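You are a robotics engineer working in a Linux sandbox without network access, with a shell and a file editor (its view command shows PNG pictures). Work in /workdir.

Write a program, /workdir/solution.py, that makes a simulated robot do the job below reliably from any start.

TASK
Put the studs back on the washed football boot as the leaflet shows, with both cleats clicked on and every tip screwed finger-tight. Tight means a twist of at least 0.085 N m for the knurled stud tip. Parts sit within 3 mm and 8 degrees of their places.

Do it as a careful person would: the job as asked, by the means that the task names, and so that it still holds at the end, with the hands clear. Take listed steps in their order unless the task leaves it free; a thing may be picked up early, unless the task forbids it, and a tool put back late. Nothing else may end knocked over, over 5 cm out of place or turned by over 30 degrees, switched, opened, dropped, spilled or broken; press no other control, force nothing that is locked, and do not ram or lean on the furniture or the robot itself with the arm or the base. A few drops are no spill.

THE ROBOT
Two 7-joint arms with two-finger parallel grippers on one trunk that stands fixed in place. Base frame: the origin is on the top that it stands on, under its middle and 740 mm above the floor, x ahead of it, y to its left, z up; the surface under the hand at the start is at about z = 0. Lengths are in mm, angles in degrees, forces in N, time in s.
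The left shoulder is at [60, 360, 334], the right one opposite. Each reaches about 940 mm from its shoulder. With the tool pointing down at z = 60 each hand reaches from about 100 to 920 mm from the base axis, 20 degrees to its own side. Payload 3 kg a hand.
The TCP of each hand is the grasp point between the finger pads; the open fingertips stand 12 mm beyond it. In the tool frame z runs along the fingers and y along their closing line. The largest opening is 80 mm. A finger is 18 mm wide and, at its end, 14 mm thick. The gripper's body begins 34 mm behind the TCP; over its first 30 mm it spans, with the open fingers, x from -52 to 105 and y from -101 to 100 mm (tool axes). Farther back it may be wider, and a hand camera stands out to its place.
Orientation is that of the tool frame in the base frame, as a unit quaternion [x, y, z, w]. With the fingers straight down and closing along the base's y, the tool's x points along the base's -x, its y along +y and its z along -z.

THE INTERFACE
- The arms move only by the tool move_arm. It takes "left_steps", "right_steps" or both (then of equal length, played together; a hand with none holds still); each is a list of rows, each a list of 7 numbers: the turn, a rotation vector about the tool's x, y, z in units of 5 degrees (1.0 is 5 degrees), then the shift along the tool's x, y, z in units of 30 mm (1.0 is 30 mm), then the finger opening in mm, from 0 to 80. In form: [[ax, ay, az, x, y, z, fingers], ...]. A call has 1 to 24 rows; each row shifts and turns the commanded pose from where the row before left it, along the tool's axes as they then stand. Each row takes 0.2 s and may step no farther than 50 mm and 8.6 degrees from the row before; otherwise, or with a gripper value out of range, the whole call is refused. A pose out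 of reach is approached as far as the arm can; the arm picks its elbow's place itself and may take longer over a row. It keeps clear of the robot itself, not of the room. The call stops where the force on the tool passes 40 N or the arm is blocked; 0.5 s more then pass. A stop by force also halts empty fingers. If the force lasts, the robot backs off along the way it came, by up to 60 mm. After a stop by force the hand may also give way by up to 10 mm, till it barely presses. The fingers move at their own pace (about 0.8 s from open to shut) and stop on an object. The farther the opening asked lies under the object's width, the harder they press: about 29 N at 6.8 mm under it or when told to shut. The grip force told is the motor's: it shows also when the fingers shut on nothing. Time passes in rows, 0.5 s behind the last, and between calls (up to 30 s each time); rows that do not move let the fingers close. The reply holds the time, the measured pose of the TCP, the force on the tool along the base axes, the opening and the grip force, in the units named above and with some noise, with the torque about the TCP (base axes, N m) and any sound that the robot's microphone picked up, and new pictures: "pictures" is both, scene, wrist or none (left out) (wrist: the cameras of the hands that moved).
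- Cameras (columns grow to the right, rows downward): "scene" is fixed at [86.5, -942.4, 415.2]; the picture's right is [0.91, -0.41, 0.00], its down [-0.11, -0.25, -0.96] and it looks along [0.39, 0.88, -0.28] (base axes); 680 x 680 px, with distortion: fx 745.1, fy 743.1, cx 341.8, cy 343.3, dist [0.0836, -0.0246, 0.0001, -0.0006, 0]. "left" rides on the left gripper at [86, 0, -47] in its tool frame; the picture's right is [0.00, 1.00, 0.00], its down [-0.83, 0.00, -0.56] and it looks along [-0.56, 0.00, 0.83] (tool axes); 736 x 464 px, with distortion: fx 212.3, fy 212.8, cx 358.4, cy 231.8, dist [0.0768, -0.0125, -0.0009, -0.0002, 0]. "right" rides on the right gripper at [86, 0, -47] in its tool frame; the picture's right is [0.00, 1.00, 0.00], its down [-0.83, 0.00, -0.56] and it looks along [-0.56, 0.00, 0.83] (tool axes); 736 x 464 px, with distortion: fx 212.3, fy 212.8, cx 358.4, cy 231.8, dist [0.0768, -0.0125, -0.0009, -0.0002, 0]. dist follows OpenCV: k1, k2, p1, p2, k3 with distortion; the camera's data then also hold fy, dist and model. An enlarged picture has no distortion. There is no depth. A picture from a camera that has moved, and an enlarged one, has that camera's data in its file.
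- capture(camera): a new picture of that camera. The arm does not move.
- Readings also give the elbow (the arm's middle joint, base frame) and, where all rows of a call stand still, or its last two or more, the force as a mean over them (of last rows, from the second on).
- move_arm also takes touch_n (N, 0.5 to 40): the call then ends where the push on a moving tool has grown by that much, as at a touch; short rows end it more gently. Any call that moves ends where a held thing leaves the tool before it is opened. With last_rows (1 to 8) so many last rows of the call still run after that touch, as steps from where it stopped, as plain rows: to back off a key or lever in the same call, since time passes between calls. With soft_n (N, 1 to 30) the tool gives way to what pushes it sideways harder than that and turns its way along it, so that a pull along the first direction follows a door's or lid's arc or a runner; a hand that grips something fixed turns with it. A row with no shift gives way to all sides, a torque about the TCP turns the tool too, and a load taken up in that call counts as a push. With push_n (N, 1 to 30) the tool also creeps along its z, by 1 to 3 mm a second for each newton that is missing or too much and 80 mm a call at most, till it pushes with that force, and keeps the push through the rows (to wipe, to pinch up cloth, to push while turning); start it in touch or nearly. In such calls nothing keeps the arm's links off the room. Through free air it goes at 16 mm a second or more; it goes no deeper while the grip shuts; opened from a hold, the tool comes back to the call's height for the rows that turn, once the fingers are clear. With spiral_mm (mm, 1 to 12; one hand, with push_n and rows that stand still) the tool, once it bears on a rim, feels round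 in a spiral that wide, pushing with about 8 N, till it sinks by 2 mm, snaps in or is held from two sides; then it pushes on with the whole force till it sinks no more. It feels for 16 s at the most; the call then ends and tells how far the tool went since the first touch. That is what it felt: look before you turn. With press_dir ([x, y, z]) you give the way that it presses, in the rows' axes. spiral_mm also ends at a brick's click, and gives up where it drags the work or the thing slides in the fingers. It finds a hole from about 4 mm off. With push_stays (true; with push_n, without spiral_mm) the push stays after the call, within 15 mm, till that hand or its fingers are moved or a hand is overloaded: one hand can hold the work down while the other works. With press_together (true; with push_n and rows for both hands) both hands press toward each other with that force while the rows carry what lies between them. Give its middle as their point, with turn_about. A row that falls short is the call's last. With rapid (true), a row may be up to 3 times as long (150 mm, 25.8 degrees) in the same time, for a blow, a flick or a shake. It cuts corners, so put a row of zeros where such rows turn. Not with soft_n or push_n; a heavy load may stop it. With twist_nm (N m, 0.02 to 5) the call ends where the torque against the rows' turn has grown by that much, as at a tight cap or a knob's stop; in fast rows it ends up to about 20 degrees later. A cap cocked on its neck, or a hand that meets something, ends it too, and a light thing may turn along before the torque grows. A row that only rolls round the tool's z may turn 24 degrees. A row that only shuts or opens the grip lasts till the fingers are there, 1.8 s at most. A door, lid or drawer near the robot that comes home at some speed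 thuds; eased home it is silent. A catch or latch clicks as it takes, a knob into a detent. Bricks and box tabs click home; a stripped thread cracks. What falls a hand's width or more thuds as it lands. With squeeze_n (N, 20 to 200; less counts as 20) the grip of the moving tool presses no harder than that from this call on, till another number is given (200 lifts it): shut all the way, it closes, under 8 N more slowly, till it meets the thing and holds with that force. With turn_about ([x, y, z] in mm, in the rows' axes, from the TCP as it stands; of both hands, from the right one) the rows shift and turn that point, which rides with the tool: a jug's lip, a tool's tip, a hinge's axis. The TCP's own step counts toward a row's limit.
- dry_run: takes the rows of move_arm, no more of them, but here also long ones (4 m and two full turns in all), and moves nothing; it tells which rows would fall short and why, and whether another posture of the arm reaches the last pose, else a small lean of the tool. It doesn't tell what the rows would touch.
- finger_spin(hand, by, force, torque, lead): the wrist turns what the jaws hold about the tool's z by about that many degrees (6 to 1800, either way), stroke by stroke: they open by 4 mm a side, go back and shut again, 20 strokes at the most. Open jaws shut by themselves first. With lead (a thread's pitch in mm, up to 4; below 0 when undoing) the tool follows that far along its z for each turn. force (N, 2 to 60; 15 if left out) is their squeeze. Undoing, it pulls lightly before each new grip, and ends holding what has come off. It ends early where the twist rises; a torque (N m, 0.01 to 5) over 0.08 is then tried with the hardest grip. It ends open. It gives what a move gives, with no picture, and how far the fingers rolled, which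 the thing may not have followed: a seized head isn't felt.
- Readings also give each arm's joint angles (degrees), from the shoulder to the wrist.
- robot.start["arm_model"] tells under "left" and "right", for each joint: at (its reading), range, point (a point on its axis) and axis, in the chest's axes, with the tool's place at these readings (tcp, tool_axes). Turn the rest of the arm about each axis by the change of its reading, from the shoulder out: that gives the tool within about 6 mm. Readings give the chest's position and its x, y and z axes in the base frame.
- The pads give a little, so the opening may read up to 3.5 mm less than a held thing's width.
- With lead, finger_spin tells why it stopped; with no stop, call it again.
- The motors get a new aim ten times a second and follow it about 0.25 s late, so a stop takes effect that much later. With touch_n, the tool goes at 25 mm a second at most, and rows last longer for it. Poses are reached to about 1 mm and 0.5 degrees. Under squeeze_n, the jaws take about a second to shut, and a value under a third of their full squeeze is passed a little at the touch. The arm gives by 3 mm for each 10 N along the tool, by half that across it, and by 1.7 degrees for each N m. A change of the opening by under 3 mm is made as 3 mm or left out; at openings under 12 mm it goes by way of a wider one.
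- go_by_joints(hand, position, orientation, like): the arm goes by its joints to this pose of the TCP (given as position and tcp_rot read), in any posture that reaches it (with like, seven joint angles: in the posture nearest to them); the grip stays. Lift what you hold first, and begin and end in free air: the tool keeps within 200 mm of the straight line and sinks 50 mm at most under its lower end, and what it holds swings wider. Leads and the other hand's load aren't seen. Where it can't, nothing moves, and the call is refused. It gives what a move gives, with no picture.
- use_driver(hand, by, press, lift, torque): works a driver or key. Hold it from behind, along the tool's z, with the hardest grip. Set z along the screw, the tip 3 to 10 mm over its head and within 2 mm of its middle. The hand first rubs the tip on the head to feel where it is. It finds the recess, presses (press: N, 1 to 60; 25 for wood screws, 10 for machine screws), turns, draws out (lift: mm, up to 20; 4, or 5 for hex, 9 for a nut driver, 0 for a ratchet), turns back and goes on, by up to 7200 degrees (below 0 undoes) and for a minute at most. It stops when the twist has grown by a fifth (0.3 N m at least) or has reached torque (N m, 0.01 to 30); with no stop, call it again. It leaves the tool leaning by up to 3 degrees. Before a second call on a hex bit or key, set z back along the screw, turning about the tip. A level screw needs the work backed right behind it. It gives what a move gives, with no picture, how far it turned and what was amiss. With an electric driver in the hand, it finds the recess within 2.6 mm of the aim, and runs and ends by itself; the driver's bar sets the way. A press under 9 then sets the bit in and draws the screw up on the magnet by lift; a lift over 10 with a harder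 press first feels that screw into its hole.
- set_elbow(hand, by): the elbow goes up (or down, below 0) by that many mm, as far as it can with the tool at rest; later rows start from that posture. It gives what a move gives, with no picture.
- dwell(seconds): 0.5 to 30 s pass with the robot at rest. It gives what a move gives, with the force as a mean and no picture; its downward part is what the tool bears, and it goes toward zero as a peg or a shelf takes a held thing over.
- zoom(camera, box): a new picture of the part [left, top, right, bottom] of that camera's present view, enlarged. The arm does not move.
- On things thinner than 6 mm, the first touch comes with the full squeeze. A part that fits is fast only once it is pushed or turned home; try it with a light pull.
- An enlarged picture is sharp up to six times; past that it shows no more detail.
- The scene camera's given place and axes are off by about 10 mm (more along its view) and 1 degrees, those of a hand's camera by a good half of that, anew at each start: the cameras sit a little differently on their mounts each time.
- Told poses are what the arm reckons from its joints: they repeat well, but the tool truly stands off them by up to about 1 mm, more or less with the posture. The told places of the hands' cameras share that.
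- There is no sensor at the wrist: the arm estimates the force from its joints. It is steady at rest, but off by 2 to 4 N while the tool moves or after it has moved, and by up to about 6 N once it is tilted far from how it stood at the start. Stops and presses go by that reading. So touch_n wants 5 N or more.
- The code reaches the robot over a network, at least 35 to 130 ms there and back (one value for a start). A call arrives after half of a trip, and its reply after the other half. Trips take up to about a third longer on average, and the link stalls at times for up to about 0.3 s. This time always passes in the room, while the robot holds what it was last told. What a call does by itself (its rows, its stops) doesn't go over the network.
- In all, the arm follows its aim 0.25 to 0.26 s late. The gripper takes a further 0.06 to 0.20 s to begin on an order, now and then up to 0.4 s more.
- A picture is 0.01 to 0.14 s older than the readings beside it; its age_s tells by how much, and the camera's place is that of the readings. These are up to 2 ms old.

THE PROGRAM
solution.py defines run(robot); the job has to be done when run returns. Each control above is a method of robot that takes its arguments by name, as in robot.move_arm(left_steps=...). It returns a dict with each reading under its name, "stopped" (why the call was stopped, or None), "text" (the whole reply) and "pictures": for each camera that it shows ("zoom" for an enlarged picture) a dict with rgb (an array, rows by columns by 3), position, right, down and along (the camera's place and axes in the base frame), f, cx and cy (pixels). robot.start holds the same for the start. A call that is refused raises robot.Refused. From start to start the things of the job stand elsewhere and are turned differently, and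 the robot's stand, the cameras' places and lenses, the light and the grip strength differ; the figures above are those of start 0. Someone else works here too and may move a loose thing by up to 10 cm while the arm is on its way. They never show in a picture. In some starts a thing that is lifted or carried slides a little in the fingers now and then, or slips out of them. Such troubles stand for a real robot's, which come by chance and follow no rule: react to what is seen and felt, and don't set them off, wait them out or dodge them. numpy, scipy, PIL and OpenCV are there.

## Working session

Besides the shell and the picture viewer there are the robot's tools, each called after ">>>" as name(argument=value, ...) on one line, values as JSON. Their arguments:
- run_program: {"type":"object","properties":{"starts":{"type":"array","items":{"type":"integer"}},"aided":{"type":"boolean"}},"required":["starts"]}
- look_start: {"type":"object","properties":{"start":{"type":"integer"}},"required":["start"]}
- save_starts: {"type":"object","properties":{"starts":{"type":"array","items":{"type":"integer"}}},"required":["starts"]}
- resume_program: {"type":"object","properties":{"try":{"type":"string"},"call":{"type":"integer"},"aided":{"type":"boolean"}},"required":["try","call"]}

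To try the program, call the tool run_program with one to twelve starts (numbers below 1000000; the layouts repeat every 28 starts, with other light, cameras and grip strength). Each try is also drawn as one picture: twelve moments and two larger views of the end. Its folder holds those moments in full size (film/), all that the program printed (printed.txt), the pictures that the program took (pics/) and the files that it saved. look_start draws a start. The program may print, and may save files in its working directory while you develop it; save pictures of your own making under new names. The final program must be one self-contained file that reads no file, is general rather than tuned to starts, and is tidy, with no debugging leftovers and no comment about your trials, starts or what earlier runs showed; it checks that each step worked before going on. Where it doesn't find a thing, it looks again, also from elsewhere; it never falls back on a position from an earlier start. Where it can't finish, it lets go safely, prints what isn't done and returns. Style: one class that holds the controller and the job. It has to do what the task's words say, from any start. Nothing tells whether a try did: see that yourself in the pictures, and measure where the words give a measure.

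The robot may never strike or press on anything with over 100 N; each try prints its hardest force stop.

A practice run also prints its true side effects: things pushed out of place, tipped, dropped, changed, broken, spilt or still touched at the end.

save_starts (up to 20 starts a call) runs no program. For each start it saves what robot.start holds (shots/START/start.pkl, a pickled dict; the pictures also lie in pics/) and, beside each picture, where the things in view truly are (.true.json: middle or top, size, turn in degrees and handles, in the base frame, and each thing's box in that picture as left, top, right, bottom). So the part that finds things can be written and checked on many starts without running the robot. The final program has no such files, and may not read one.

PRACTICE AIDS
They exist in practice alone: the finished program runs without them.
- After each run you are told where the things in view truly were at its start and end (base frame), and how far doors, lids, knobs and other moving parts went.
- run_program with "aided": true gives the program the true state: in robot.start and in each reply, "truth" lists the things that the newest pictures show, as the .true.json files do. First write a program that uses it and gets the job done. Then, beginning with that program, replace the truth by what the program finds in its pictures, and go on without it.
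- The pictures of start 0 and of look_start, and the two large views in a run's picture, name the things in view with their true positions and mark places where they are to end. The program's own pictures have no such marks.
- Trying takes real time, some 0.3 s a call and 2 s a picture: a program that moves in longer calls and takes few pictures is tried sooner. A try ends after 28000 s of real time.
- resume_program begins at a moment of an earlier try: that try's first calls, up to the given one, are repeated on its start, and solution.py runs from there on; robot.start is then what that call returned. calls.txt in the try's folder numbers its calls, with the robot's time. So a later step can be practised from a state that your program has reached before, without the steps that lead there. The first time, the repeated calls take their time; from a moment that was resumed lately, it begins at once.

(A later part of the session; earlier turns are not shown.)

>>> run_program(starts=[28,33,39,48,46,50], aided=true)

```text
start 28: the program ran to its end; ended at 1411 s after 897 calls; force stops 0; side effects: none; picture: runs/033_start28/film.png
truly, at the start (base frame, mm): orange stud collar middle [228.0, 296.0, 21.0], turned -89.0 degrees; orange stud collar middle [229.0, 246.0, 21.0], turned -89.0 degrees; white stud collar middle [230.0, 197.0, 20.0], turned -89.0 degrees; white stud collar middle [231.0, 147.0, 20.0], turned -89.0 degrees; white stud collar middle [278.0, 298.0, 20.0], turned -89.0 degrees; white stud collar middle [279.0, 248.0, 20.0], turned -89.0 degrees; blue cleat middle [423.0, 10.0, 7.0], turned -38.0 degrees; blue cleat middle [212.0, 94.0, 7.0], turned 157.0 degrees; knurled stud tip middle [442.0, -40.0, 8.0], turned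 111.0 degrees; knurled stud tip middle [209.0, -88.0, 8.0], turned 74.0 degrees; knurled stud tip middle [293.0, -284.0, 8.0], turned -156.0 degrees; knurled stud tip middle [364.0, 63.0, 8.0], turned -22.0 degrees; knurled stud tip middle [230.0, -172.0, 8.0], turned 124.0 degrees; knurled stud tip middle [250.0, -392.0, 8.0], turned 78.0 degrees; boot leaflet middle [644.0, -278.0, 133.0], turned -85.0 degrees; football boot middle [290.0, -50.0, 96.0], turned -90.0 degrees
truly, at the end (base frame, mm): orange stud collar middle [274.0, 41.0, 149.0], turned -141.0 degrees; orange stud collar middle [316.0, 40.0, 149.0], turned -116.0 degrees; white stud collar middle [318.0, -56.0, 147.0], turned 21.0 degrees; white stud collar middle [317.0, -102.0, 146.0], turned -19.0 degrees; white stud collar middle [260.0, -99.0, 147.0], turned -59.0 degrees; white stud collar middle [263.0, -54.0, 147.0], turned -60.0 degrees; blue cleat middle [290.0, -78.0, 150.0], turned 53.0 degrees; blue cleat middle [284.0, -140.0, 150.0], turned -175.0 degrees; knurled stud tip middle [274.0, 41.0, 156.0], turned 148.0 degrees; knurled stud tip middle [260.0, -99.0, 152.0], turned 146.0 degrees; knurled stud tip middle [318.0, -102.0, 152.0], turned 1.0 degrees; knurled stud tip middle [263.0, -54.0, 153.0], turned 148.0 degrees; knurled stud tip middle [319.0, -57.0, 153.0], turned -170.0 degrees; knurled stud tip middle [316.0, 40.0, 156.0], turned -108.0 degrees
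All studs are on the boot.
clock 1411.4 done 14

start 33: the program ran to its end; ended at 1479 s after 905 calls; force stops 1, the hardest at 40 N; side effects: none; picture: runs/033_start33/film.png
truly, at the start (base frame, mm): orange stud collar middle [329.0, 247.0, 21.0], turned -74.0 degrees; orange stud collar middle [343.0, 198.0, 21.0], turned -74.0 degrees; white stud collar middle [356.0, 150.0, 20.0], turned -74.0 degrees; white stud collar middle [370.0, 102.0, 20.0], turned -74.0 degrees; white stud collar middle [378.0, 260.0, 20.0], turned -74.0 degrees; white stud collar middle [391.0, 212.0, 20.0], turned -74.0 degrees; blue cleat middle [166.0, 216.0, 7.0], turned 124.0 degrees; knurled stud tip middle [365.0, -183.0, 8.0], turned 125.0 degrees; knurled stud tip middle [376.0, -395.0, 8.0], turned 119.0 degrees; knurled stud tip middle [183.0, -212.0, 8.0], turned -43.0 degrees; knurled stud tip middle [153.0, -53.0, 8.0], turned -51.0 degrees; knurled stud tip middle [167.0, -105.0, 8.0], turned 71.0 degrees; knurled stud tip middle [362.0, -361.0, 8.0], turned 12.0 degrees; boot leaflet middle [589.0, -287.0, 133.0], turned -91.0 degrees; peg board middle [374.0, 181.0, 10.0], turned -74.0 degrees
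truly, at the end (base frame, mm): orange stud collar middle [266.0, 40.0, 149.0], turned 156.0 degrees; orange stud collar middle [225.0, 42.0, 149.0], turned -73.0 degrees; white stud collar middle [214.0, -54.0, 147.0], turned -167.0 degrees; white stud collar middle [212.0, -99.0, 147.0], turned -89.0 degrees; white stud collar middle [252.0, -125.0, 145.0], turned 76.0 degrees; white stud collar middle [257.0, -77.0, 147.0], turned 58.0 degrees; blue cleat middle [241.0, -77.0, 150.0], turned 167.0 degrees; blue cleat middle [236.0, -139.0, 150.0], turned 26.0 degrees; knurled stud tip middle [266.0, 41.0, 156.0], turned -21.0 degrees; knurled stud tip middle [214.0, -54.0, 153.0], turned -116.0 degrees; knurled stud tip middle [269.0, -101.0, 152.0], turned 158.0 degrees; knurled stud tip middle [270.0, -56.0, 153.0], turned 140.0 degrees; knurled stud tip middle [211.0, -99.0, 152.0], turned -172.0 degrees; knurled stud tip middle [224.0, 42.0, 156.0], turned 104.0 degrees
Trying again: the right arm was held up on its way
All studs are on the boot.
clock 1478.7 done 14

start 39: the program ran to its end; ended at 1576 s after 1008 calls; force stops 0; side effects: none; picture: runs/033_start39/film.png
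truly, at the start (base frame, mm): orange stud collar middle [230.0, 299.0, 21.0], turned -78.0 degrees; orange stud collar middle [241.0, 250.0, 21.0], turned -78.0 degrees; white stud collar middle [251.0, 201.0, 20.0], turned -78.0 degrees; white stud collar middle [262.0, 152.0, 20.0], turned -78.0 degrees; white stud collar middle [279.0, 310.0, 20.0], turned -78.0 degrees; white stud collar middle [289.0, 261.0, 20.0], turned -78.0 degrees; blue cleat middle [208.0, 7.0, 7.0], turned 59.0 degrees; blue cleat middle [381.0, 240.0, 7.0], turned 0.0 degrees; knurled stud tip middle [250.0, -165.0, 7.0], turned -168.0 degrees; knurled stud tip middle [225.0, -136.0, 8.0], turned -6.0 degrees; knurled stud tip middle [255.0, -385.0, 8.0], turned 110.0 degrees; knurled stud tip middle [327.0, -396.0, 8.0], turned -86.0 degrees; knurled stud tip middle [270.0, -438.0, 8.0], turned 73.0 degrees; knurled stud tip middle [400.0, -257.0, 8.0], turned 111.0 degrees; boot leaflet middle [542.0, -401.0, 133.0], turned -96.0 degrees
truly, at the end (base frame, mm): orange stud collar middle [313.0, 39.0, 149.0], turned -162.0 degrees; orange stud collar middle [272.0, 41.0, 149.0], turned -69.0 degrees; white stud collar middle [263.0, -55.0, 147.0], turned 138.0 degrees; white stud collar middle [318.0, -56.0, 147.0], turned 39.0 degrees; white stud collar middle [318.0, -101.0, 146.0], turned 72.0 degrees; white stud collar middle [261.0, -100.0, 147.0], turned -10.0 degrees; blue cleat middle [285.0, -141.0, 150.0], turned 36.0 degrees; blue cleat middle [290.0, -78.0, 150.0], turned 141.0 degrees; knurled stud tip middle [318.0, -101.0, 152.0], turned 145.0 degrees; knurled stud tip middle [260.0, -100.0, 152.0], turned -176.0 degrees; knurled stud tip middle [313.0, 40.0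, 156.0], turned 151.0 degrees; knurled stud tip middle [318.0, -56.0, 153.0], turned -95.0 degrees; knurled stud tip middle [262.0, -55.0, 153.0], turned 49.0 degrees; knurled stud tip middle [271.0, 41.0, 156.0], turned -36.0 degrees
Trying again: the orange collar has shifted in the fingers
Trying again: the orange collar slipped out of the fingers
Trying again: the left arm was held up on its way
All studs are on the boot.
clock 1576.0 done 14

start 48: the program ran to its end; ended at 1695 s after 1004 calls; force stops 0; side effects: none; picture: runs/033_start48/film.png
truly, at the start (base frame, mm): orange stud collar middle [235.0, 318.0, 21.0], turned -92.0 degrees; orange stud collar middle [233.0, 269.0, 21.0], turned -92.0 degrees; white stud collar middle [231.0, 219.0, 20.0], turned -92.0 degrees; white stud collar middle [229.0, 169.0, 20.0], turned -92.0 degrees; blue cleat middle [418.0, 4.0, 7.0], turned 131.0 degrees; blue cleat middle [222.0, 369.0, 7.0], turned -62.0 degrees; knurled stud tip middle [196.0, -160.0, 8.0], turned 149.0 degrees; knurled stud tip middle [411.0, -225.0, 7.0], turned 4.0 degrees; knurled stud tip middle [415.0, -177.0, 8.0], turned 159.0 degrees; knurled stud tip middle [423.0, 79.0, 8.0], turned 177.0 degrees; knurled stud tip middle [330.0, -326.0, 9.0], turned -103.0 degrees; knurled stud tip middle [255.0, -364.0, 8.0], turned -145.0 degrees; boot leaflet middle [637.0, -238.0, 133.0], turned -89.0 degrees
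truly, at the end (base frame, mm): orange stud collar middle [265.0, 88.0, 149.0], turned 119.0 degrees; orange stud collar middle [307.0, 90.0, 149.0], turned -153.0 degrees; white stud collar middle [261.0, -53.0, 146.0], turned -102.0 degrees; white stud collar middle [318.0, -51.0, 146.0], turned -25.0 degrees; white stud collar middle [316.0, -6.0, 147.0], turned 143.0 degrees; white stud collar middle [261.0, -8.0, 147.0], turned -128.0 degrees; blue cleat middle [289.0, -29.0, 150.0], turned -132.0 degrees; blue cleat middle [288.0, -92.0, 150.0], turned 109.0 degrees; knurled stud tip middle [307.0, 90.0, 156.0], turned 165.0 degrees; knurled stud tip middle [261.0, -53.0, 152.0], turned 143.0 degrees; knurled stud tip middle [265.0, 88.0, 157.0], turned 71.0 degrees; knurled stud tip middle [261.0, -8.0, 153.0], turned 130.0 degrees; knurled stud tip middle [319.0, -51.0, 152.0], turned -122.0 degrees; knurled stud tip middle [317.0, -6.0, 152.0], turned -20.0 degrees
Trying again: the right arm was held up on its way
Trying again: the fingers met something beside the cleat
Trying again: the fingers met something beside the cleat
Trying again: the fingers met something beside the cleat
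Trying again: the left arm was held up on its way
Trying again: the fingers met something beside the tip
Trying again: the right hand met something
All studs are on the boot.
clock 1695.0 done 14

start 46: the program ran to its end; ended at 1479 s after 895 calls; force stops 0; side effects: none; picture: runs/033_start46/film.png
truly, at the start (base frame, mm): orange stud collar middle [214.0, 276.0, 21.0], turned -121.0 degrees; orange stud collar middle [188.0, 233.0, 21.0], turned -121.0 degrees; white stud collar middle [162.0, 190.0, 20.0], turned -121.0 degrees; white stud collar middle [136.0, 148.0, 20.0], turned -121.0 degrees; white stud collar middle [257.0, 249.0, 20.0], turned -121.0 degrees; white stud collar middle [231.0, 207.0, 20.0], turned -121.0 degrees; blue cleat middle [437.0, 224.0, 7.0], turned -112.0 degrees; blue cleat middle [444.0, 82.0, 7.0], turned -44.0 degrees; knurled stud tip middle [352.0, -110.0, 8.0], turned -117.0 degrees; knurled stud tip middle [414.0, -301.0, 8.0], turned 33.0 degrees; knurled stud tip middle [352.0, -197.0, 8.0], turned 24.0 degrees; knurled stud tip middle [186.0, -174.0, 8.0], turned 99.0 degrees; knurled stud tip middle [402.0, -95.0, 8.0], turned 142.0 degrees; knurled stud tip middle [276.0, -220.0, 8.0], turned 80.0 degrees; football boot middle [290.0, -50.0, 96.0], turned -90.0 degrees; boot leaflet middle [581.0, -274.0, 133.0], turned -82.0 degrees
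truly, at the end (base frame, mm): orange stud collar middle [315.0, 38.0, 149.0], turned 140.0 degrees; orange stud collar middle [274.0, 39.0, 149.0], turned 164.0 degrees; white stud collar middle [263.0, -56.0, 147.0], turned -50.0 degrees; white stud collar middle [259.0, -101.0, 146.0], turned -23.0 degrees; white stud collar middle [317.0, -103.0, 146.0], turned 75.0 degrees; white stud collar middle [318.0, -58.0, 147.0], turned 91.0 degrees; blue cleat middle [289.0, -80.0, 150.0], turned -70.0 degrees; blue cleat middle [283.0, -142.0, 150.0], turned 31.0 degrees; knurled stud tip middle [318.0, -58.0, 153.0], turned 140.0 degrees; knurled stud tip middle [315.0, 38.0, 156.0], turned -122.0 degrees; knurled stud tip middle [259.0, -101.0, 152.0], turned -28.0 degrees; knurled stud tip middle [186.0, -174.0, 8.0], turned 99.0 degrees; knurled stud tip middle [273.0, 40.0, 156.0], turned -163.0 degrees; knurled stud tip middle [262.0, -56.0, 153.0], turned 157.0 degrees
Trying again: the fingers met something beside the orange collar
Trying again: the right arm was held up on its way
Trying again: the right arm was held up on its way
Trying again: the right arm was held up on its way
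Trying again: the right arm was held up on its way
Trying again: the right arm was held up on its way
Giving up: the right arm was held up on its way
Not fitted: tip
clock 1478.9 done 13

start 50: the program ran to its end; ended at 1003 s after 746 calls; force stops 0; side effects: none; picture: runs/033_start50/film.png
truly, at the start (base frame, mm): orange stud collar middle [301.0, 327.0, 21.0], turned -81.0 degrees; orange stud collar middle [310.0, 278.0, 21.0], turned -81.0 degrees; white stud collar middle [318.0, 229.0, 20.0], turned -81.0 degrees; white stud collar middle [326.0, 179.0, 20.0], turned -81.0 degrees; white stud collar middle [351.0, 336.0, 20.0], turned -81.0 degrees; white stud collar middle [359.0, 286.0, 20.0], turned -81.0 degrees; blue cleat middle [209.0, 170.0, 7.0], turned -81.0 degrees; blue cleat middle [411.0, 120.0, 7.0], turned 103.0 degrees; knurled stud tip middle [238.0, -298.0, 8.0], turned 95.0 degrees; knurled stud tip middle [327.0, -390.0, 8.0], turned -17.0 degrees; knurled stud tip middle [399.0, -50.0, 8.0], turned 78.0 degrees; knurled stud tip middle [404.0, -309.0, 8.0], turned -24.0 degrees; knurled stud tip middle [416.0, -92.0, 8.0], turned 118.0 degrees; knurled stud tip middle [263.0, -184.0, 8.0], turned 10.0 degrees; boot leaflet middle [629.0, -248.0, 133.0], turned -99.0 degrees; football boot middle [290.0, -50.0, 96.0], turned -90.0 degrees
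truly, at the end (base frame, mm): orange stud collar middle [310.0, 40.0, 149.0], turned -170.0 degrees; orange stud collar middle [268.0, 40.0, 149.0], turned -114.0 degrees; white stud collar middle [262.0, -57.0, 147.0], turned 176.0 degrees; white stud collar middle [317.0, -56.0, 147.0], turned 52.0 degrees; white stud collar middle [318.0, -102.0, 146.0], turned 99.0 degrees; white stud collar middle [261.0, -102.0, 146.0], turned -95.0 degrees; blue cleat middle [289.0, -79.0, 150.0], turned 23.0 degrees; blue cleat middle [286.0, -142.0, 150.0], turned -171.0 degrees; knurled stud tip middle [317.0, -57.0, 156.0], turned -116.0 degrees; knurled stud tip middle [261.0, -57.0, 153.0], turned 86.0 degrees; knurled stud tip middle [310.0, 39.0, 156.0], turned 109.0 degrees; knurled stud tip middle [480.0, 31.0, 8.0], turned 10.0 degrees; knurled stud tip middle [268.0, 39.0, 156.0], turned -163.0 degrees; knurled stud tip middle [263.0, -184.0, 8.0], turned 10.0 degrees
Trying again: the cleat does not snap on
Trying again: the tip does not go onto its seat
Trying again: the tip slipped out of the fingers
Trying again: the bushes are not where they were
Trying again: the bushes are not where they were
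Trying again: the bushes are not where they were
Giving up: the bushes are not where they were
Not fitted: tip, tip, tip
clock 1002.6 done 11
```

```bash
cd /workdir && cp job.py v/job_033.py
grep -n "RAISED\|!" runs/033_start{33,39,48,46}/log.txt | grep -v "snap'\]\|finger_spin" | sed 's#runs/033_start##; s#/log.txt##' | grep -v "mount_part RAISED" | cut -c1-260
```

```text
33:119:840    ! move_arm [] stopped in row 6 (right hand): the force on the tool passed its limit at 40 N (the readings are from after the
33:143:1173    travel RAISED Trouble('the right arm was held up on its way') p[541.5  94.3 460.9] F[-1.7  2.4  0.1] w12.6 g26.1 [ -85.3  -26.8  116.1   81.2 -163.4  -32.8   20.2]
33:144:1173   put_aside RAISED Trouble('the right arm was held up on its way') p[541.5  94.3 460.9] F[-1.7  2.4  0.1] w12.6 g26.1
39:37:290   offer RAISED Trouble('the orange collar has shifted in the fingers') p[267.2  42.9 207.8] F[-1.2  1.4 -0.9] w16.3 g44.3
39:40:297   travel RAISED Trouble('the orange collar slipped out of the fingers') p[475.6  -5.9 264.8] F[-2.1  0.8 -1.9] w0.0 g34.2 [  32.7    4.6    7.6  123.1    0.5   53.5 -138.9]
39:41:297  put_aside RAISED Trouble('the orange collar slipped out of the fingers') p[475.6  -5.9 264.8] F[-2.1  0.8 -1.9] w0.0 g34.2
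39:148:1130   travel RAISED Trouble('the left arm was held up on its way') p[ 192.2 -148.8   70.4] F[ 1.2  0.9 -0.2] w20.7 g0.0 [ 97.6  33.8  -8.9 117.6 -51.5  62.  -31.4]
39:149:1130   pick RAISED Trouble('the left arm was held up on its way') p[ 192.2 -148.8   70.4] F[ 1.2  0.9 -0.2] w20.7 g0.0 [ 97.6  33.8  -8.9 117.6 -51.5  62.  -31.4]
48:18:159   travel RAISED Trouble('the right arm was held up on its way') p[234.1 359.3  73.4] F[ 2.4 -1.3  1.4] w21.2 g0.1 [ 52.   55.6  30.2  81.8 -26.   44.5 -39.6]
48:19:159   pick RAISED Trouble('the right arm was held up on its way') p[234.1 359.3  73.4] F[ 2.4 -1.3  1.4] w21.2 g0.1 [ 52.   55.6  30.2  81.8 -26.   44.5 -39.6]
48:23:191   pick RAISED Trouble('the fingers met something beside the cleat') p[224.3 365.5  30. ] F[-2.5  1.1 -1.1] w21.0 g0.0 [ -23.1   30.6   48.5  168.   102.   -29.7 -124.2]
48:27:228   pick RAISED Trouble('the fingers met something beside the cleat') p[227.8 363.1  34.6] F[ 1.4 -0.5  0.3] w21.2 g0.0 [ 45.5  63.   37.2  82.8 -31.3  36.8 -40.9]
48:31:264   pick RAISED Trouble('the fingers met something beside the cleat') p[228.8 361.8  24.1] F[-4.4  2.  -0.6] w21.0 g0.1 [ -4.1  26.2  33.  165.4 110.1 -21.5  47.4]
48:64:445   travel RAISED Trouble('the left arm was held up on its way') p[ 263.3 -362.6   76.6] F[-2.4  2.5 -2.4] w21.0 g0.0 [  50.5   62.    36.2   70.3  -37.5   59.2 -183. ]
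48:65:445   pick RAISED Trouble('the left arm was held up on its way') p[ 263.3 -362.6   76.6] F[-2.4  2.5 -2.4] w21.0 g0.0 [  50.5   62.    36.2   70.3  -37.5   59.2 -183. ]
48:69:463   pick RAISED Trouble('the fingers met something beside the tip') p[ 261.4 -363.    29.2] F[-3.7  1.7  2. ] w21.0 g0.4 [  52.    66.9   34.5   67.9  -38.9   56.3 -183.2]
48:173:1421    ! move_arm [] stopped in row 2 (right hand): the arm was blocked (forearm on something outside); the commanded pose is now t
48:174:1421   put_aside RAISED Trouble('the right hand met something') p[481.  120.   28.7] F[ 1.  -1.4  0.7] w12.4 g43.1
48:177:1427   ! move_arm [] stopped in row 4 (right hand): the arm was blocked (forearm on something outside); the commanded pose is now t
46:29:207   pick RAISED Trouble('the fingers met something beside the orange collar') p[184.9 246.1  22.9] F[0.6 0.4 1.6] w24.1 g0.1 [ 76.5  40.4   1.8 109.7  -2.5  30.  -24. ]
46:167:1392   travel RAISED Trouble('the right arm was held up on its way') p[ 234.2 -227.6   73.8] F[-0.2 -0.5 -0.8] w21.0 g0.0 [-77.9  59.9  78.  164.6 120.6 -20.5 -49.7]
46:168:1392   pick RAISED Trouble('the right arm was held up on its way') p[ 234.2 -227.6   73.8] F[-0.2 -0.5 -0.8] w21.0 g0.0 [-77.9  59.9  78.  164.6 120.6 -20.5 -49.7]
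46:171:1408   travel RAISED Trouble('the right arm was held up on its way') p[ 233.5 -226.9   74. ] F[ 0.8 -0.8  0.5] w21.0 g0.0 [-77.6  59.6  78.  164.8 120.6 -20.1 -49.4]
46:172:1408   pick RAISED Trouble('the right arm was held up on its way') p[ 233.5 -226.9   74. ] F[ 0.8 -0.8  0.5] w21.0 g0.0 [-77.6  59.6  78.  164.8 120.6 -20.1 -49.4]
46:175:1423   travel RAISED Trouble('the right arm was held up on its way') p[ 233.5 -226.9   74. ] F[ 0.8 -0.8  0.6] w21.0 g0.0 [-77.6  59.6  78.  164.8 120.6 -20.1 -49.4]
46:176:1423   pick RAISED Trouble('the right arm was held up on its way') p[ 233.5 -226.9   74. ] F[ 0.8 -0.8  0.6] w21.0 g0.0 [-77.6  59.6  78.  164.8 120.6 -20.1 -49.4]
46:179:1438   travel RAISED Trouble('the right arm was held up on its way') p[ 233.5 -226.9   74. ] F[ 0.9 -0.8  0.5] w21.0 g0.0 [-77.6  59.6  78.  164.8 120.6 -20.1 -49.4]
46:180:1438   pick RAISED Trouble('the right arm was held up on its way') p[ 233.5 -226.9   74. ] F[ 0.9 -0.8  0.5] w21.0 g0.0 [-77.6  59.6  78.  164.8 120.6 -20.1 -49.4]
46:183:1453   travel RAISED Trouble('the right arm was held up on its way') p[ 233.5 -226.9   74. ] F[ 0.9 -0.7  0.4] w21.0 g0.2 [-77.6  59.6  78.  164.8 120.6 -20.1 -49.4]
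46:184:1453   pick RAISED Trouble('the right arm was held up on its way') p[ 233.5 -226.9   74. ] F[ 0.9 -0.7  0.4] w21.0 g0.2 [-77.6  59.6  78.  164.8 120.6 -20.1 -49.4]
46:187:1469   travel RAISED Trouble('the right arm was held up on its way') p[ 233.5 -226.9   74. ] F[ 0.9 -0.7  0.3] w21.0 g0.1 [-77.6  59.6  78.  164.8 120.6 -20.1 -49.4]
46:188:1469   pick RAISED Trouble('the right arm was held up on its way') p[ 233.5 -226.9   74. ] F[ 0.9 -0.7  0.3] w21.0 g0.1 [-77.6  59.6  78.  164.8 120.6 -20.1 -49.4]
```

```bash
cd /workdir && grep -h "finger_spin" runs/033_start*/log.txt | cut -c1-150 | sed 's/the twist at the wrist rose to the torque asked for/TW/; s/! finger_spin \[\]//' | awk '{$1=$1};1' | paste -sd'|' ; for s in 28 33 39 48 46 50; do echo $s $(grep "excess" runs/033_start$s/log.txt | awk '{print substr($4,1,1) $NF}'); done
```

```text
389 None 400.0 3 -158.4 62.1|415 TW 154.0 3 62.1 -22.3|540 None 400.0 3 70.0 -149.1|564 TW 121.0 3 -149.1 -49.2|851 None 400.0 3 65.3 -154.8|877 TW 122.0 3 -154.8 -65.7|1002 None 400.0 3 60.4 -155.9|1028 TW 135.0 3 -155.9 -61.5|1168 None 400.0 3 49.1 -162.2|1193 TW 121.0 3 -162.2 -61.9|1377 None 400.0 3 62.4 -145.5|1402 TW 111.0 3 -145.5 -51.7|501 None 400.0 3 61.2 -145.1|529 TW 153.0 3 -145.1 -92.0|623 None 400.0 3 56.3 -153.4|648 TW 142.0 3 -153.4 -66.4|902 None 400.0 3 -105.3 75.7|940 TW 358.0 4 75.7 14.9|1079 None 400.0 3 -144.5 60.4|1119 TW 184.0 5 60.4 -11.9|1278 None 400.0 3 -160.8 62.1|1305 TW 140.0 3 62.1 -17.0|1439 None 400.0 3 -149.6 54.2|1468 TW 153.0 3 54.2 4.0|457 None 400.0 3 -136.7 83.0|482 TW 116.0 3 83.0 -20.6|614 None 400.0 3 -139.5 79.6|638 TW 110.0 3 79.6 -22.8|916 None 400.0 3 -145.1 64.2|941 TW 111.0 3 64.2 -32.3|1068 None 400.0 3 -151.5 60.0|1093 TW 135.0 3 60.0 -34.4|1272 None 400.0 3 -149.0 53.4|1296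 TW 111.0 3 53.4 -47.1|1541 None 400.0 3 61.8 -145.4|1566 TW 111.0 3 -145.4 -42.4|387 None 400.0 3 -137.5 82.5|412 TW 131.0 3 82.5 -18.7|508 None 400.0 3 -140.2 79.3|535 TW 144.0 3 79.3 -8.6|824 None 400.0 3 65.1 -155.0|849 TW 111.0 3 -155.0 -61.6|974 None 400.0 3 59.0 -157.9|1000 TW 154.0 3 -157.9 -79.8|1145 None 400.0 3 49.9 -162.7|1171 TW 123.0 3 -162.7 -72.3|562 None 400.0 3 -152.1 67.1|586 TW 111.0 3 67.1 -30.1|686 None 400.0 3 64.8 -142.3|712 TW 114.0 3 -142.3 -46.1|983 None 400.0 3 58.5 -160.3|1007 TW 111.0 3 -160.3 -60.7|1148 None 400.0 3 55.2 -164.6|1172 TW 133.0 3 -164.6 -65.3|1337 None 400.0 3 64.8 -155.3|1361 TW 111.0 3 -155.3 -45.5|1660 None 400.0 3 58.5 -158.3|1686 TW 118.0 3 -158.3 -63.2|410 None 400.0 3 -157.5 62.9|434 TW 111.0 3 62.9 -36.9|520 None 400.0 3 -139.7 79.2|544 TW 133.0 3 79.2 -22.2|796 None 400.0 3 64.1 -154.7|820 TW 111.0 3 -154.7 -56.5
28 c0.3 c-0.1 o0.3 o0.0 t0.3 t0.3 w0.2 w0.3 w0.1 w-0.3 t0.3 t0.2 t-0.0 t-0.3
33 c0.6 c0.0 o0.4 o0.2 t0.4 t0.2 w0.3 w0.3 w-0.1 w0.1 t0.6 t0.3 t0.1 t0.1
39 c0.3 c0.0 o-0.2 o-0.4 t0.1 t-0.2 w0.1 w-0.1 w-0.2 w-0.5 t0.1 t-0.1 t-0.2 t-0.5
48 c0.1 c-0.0 o0.5 o0.4 t0.5 t-0.1 w0.4 w0.3 w0.2 w0.1 t0.2 t-0.2 t-0.4 t-0.6
46 c0.3 c-0.1 o0.4 o0.6 t0.6 t0.6 w0.5 w0.1 w0.3 w0.1 t0.2 t-0.0 t-0.5
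50 c0.1 c-0.3 o0.6 o0.5 t0.4 t0.5 w0.6 w0.5 w0.3 w0.1 t0.2
```

```bash
cd /workdir && wc -l job.py dbg.py && cat mk.sh && ls runs | tail -20
```

```text
 1542 job.py
   95 dbg.py
 1637 total
#!/bin/bash
cat job.py dbg.py $1 > solution.py
029_start7
029_start9
030_start15
030_start17
030_start18
030_start19
030_start21
030_start22
030_start23
030_start25
030_start27
031_start14
031_start15
032_start15
033_start28
033_start33
033_start39
033_start46
033_start48
033_start50
```

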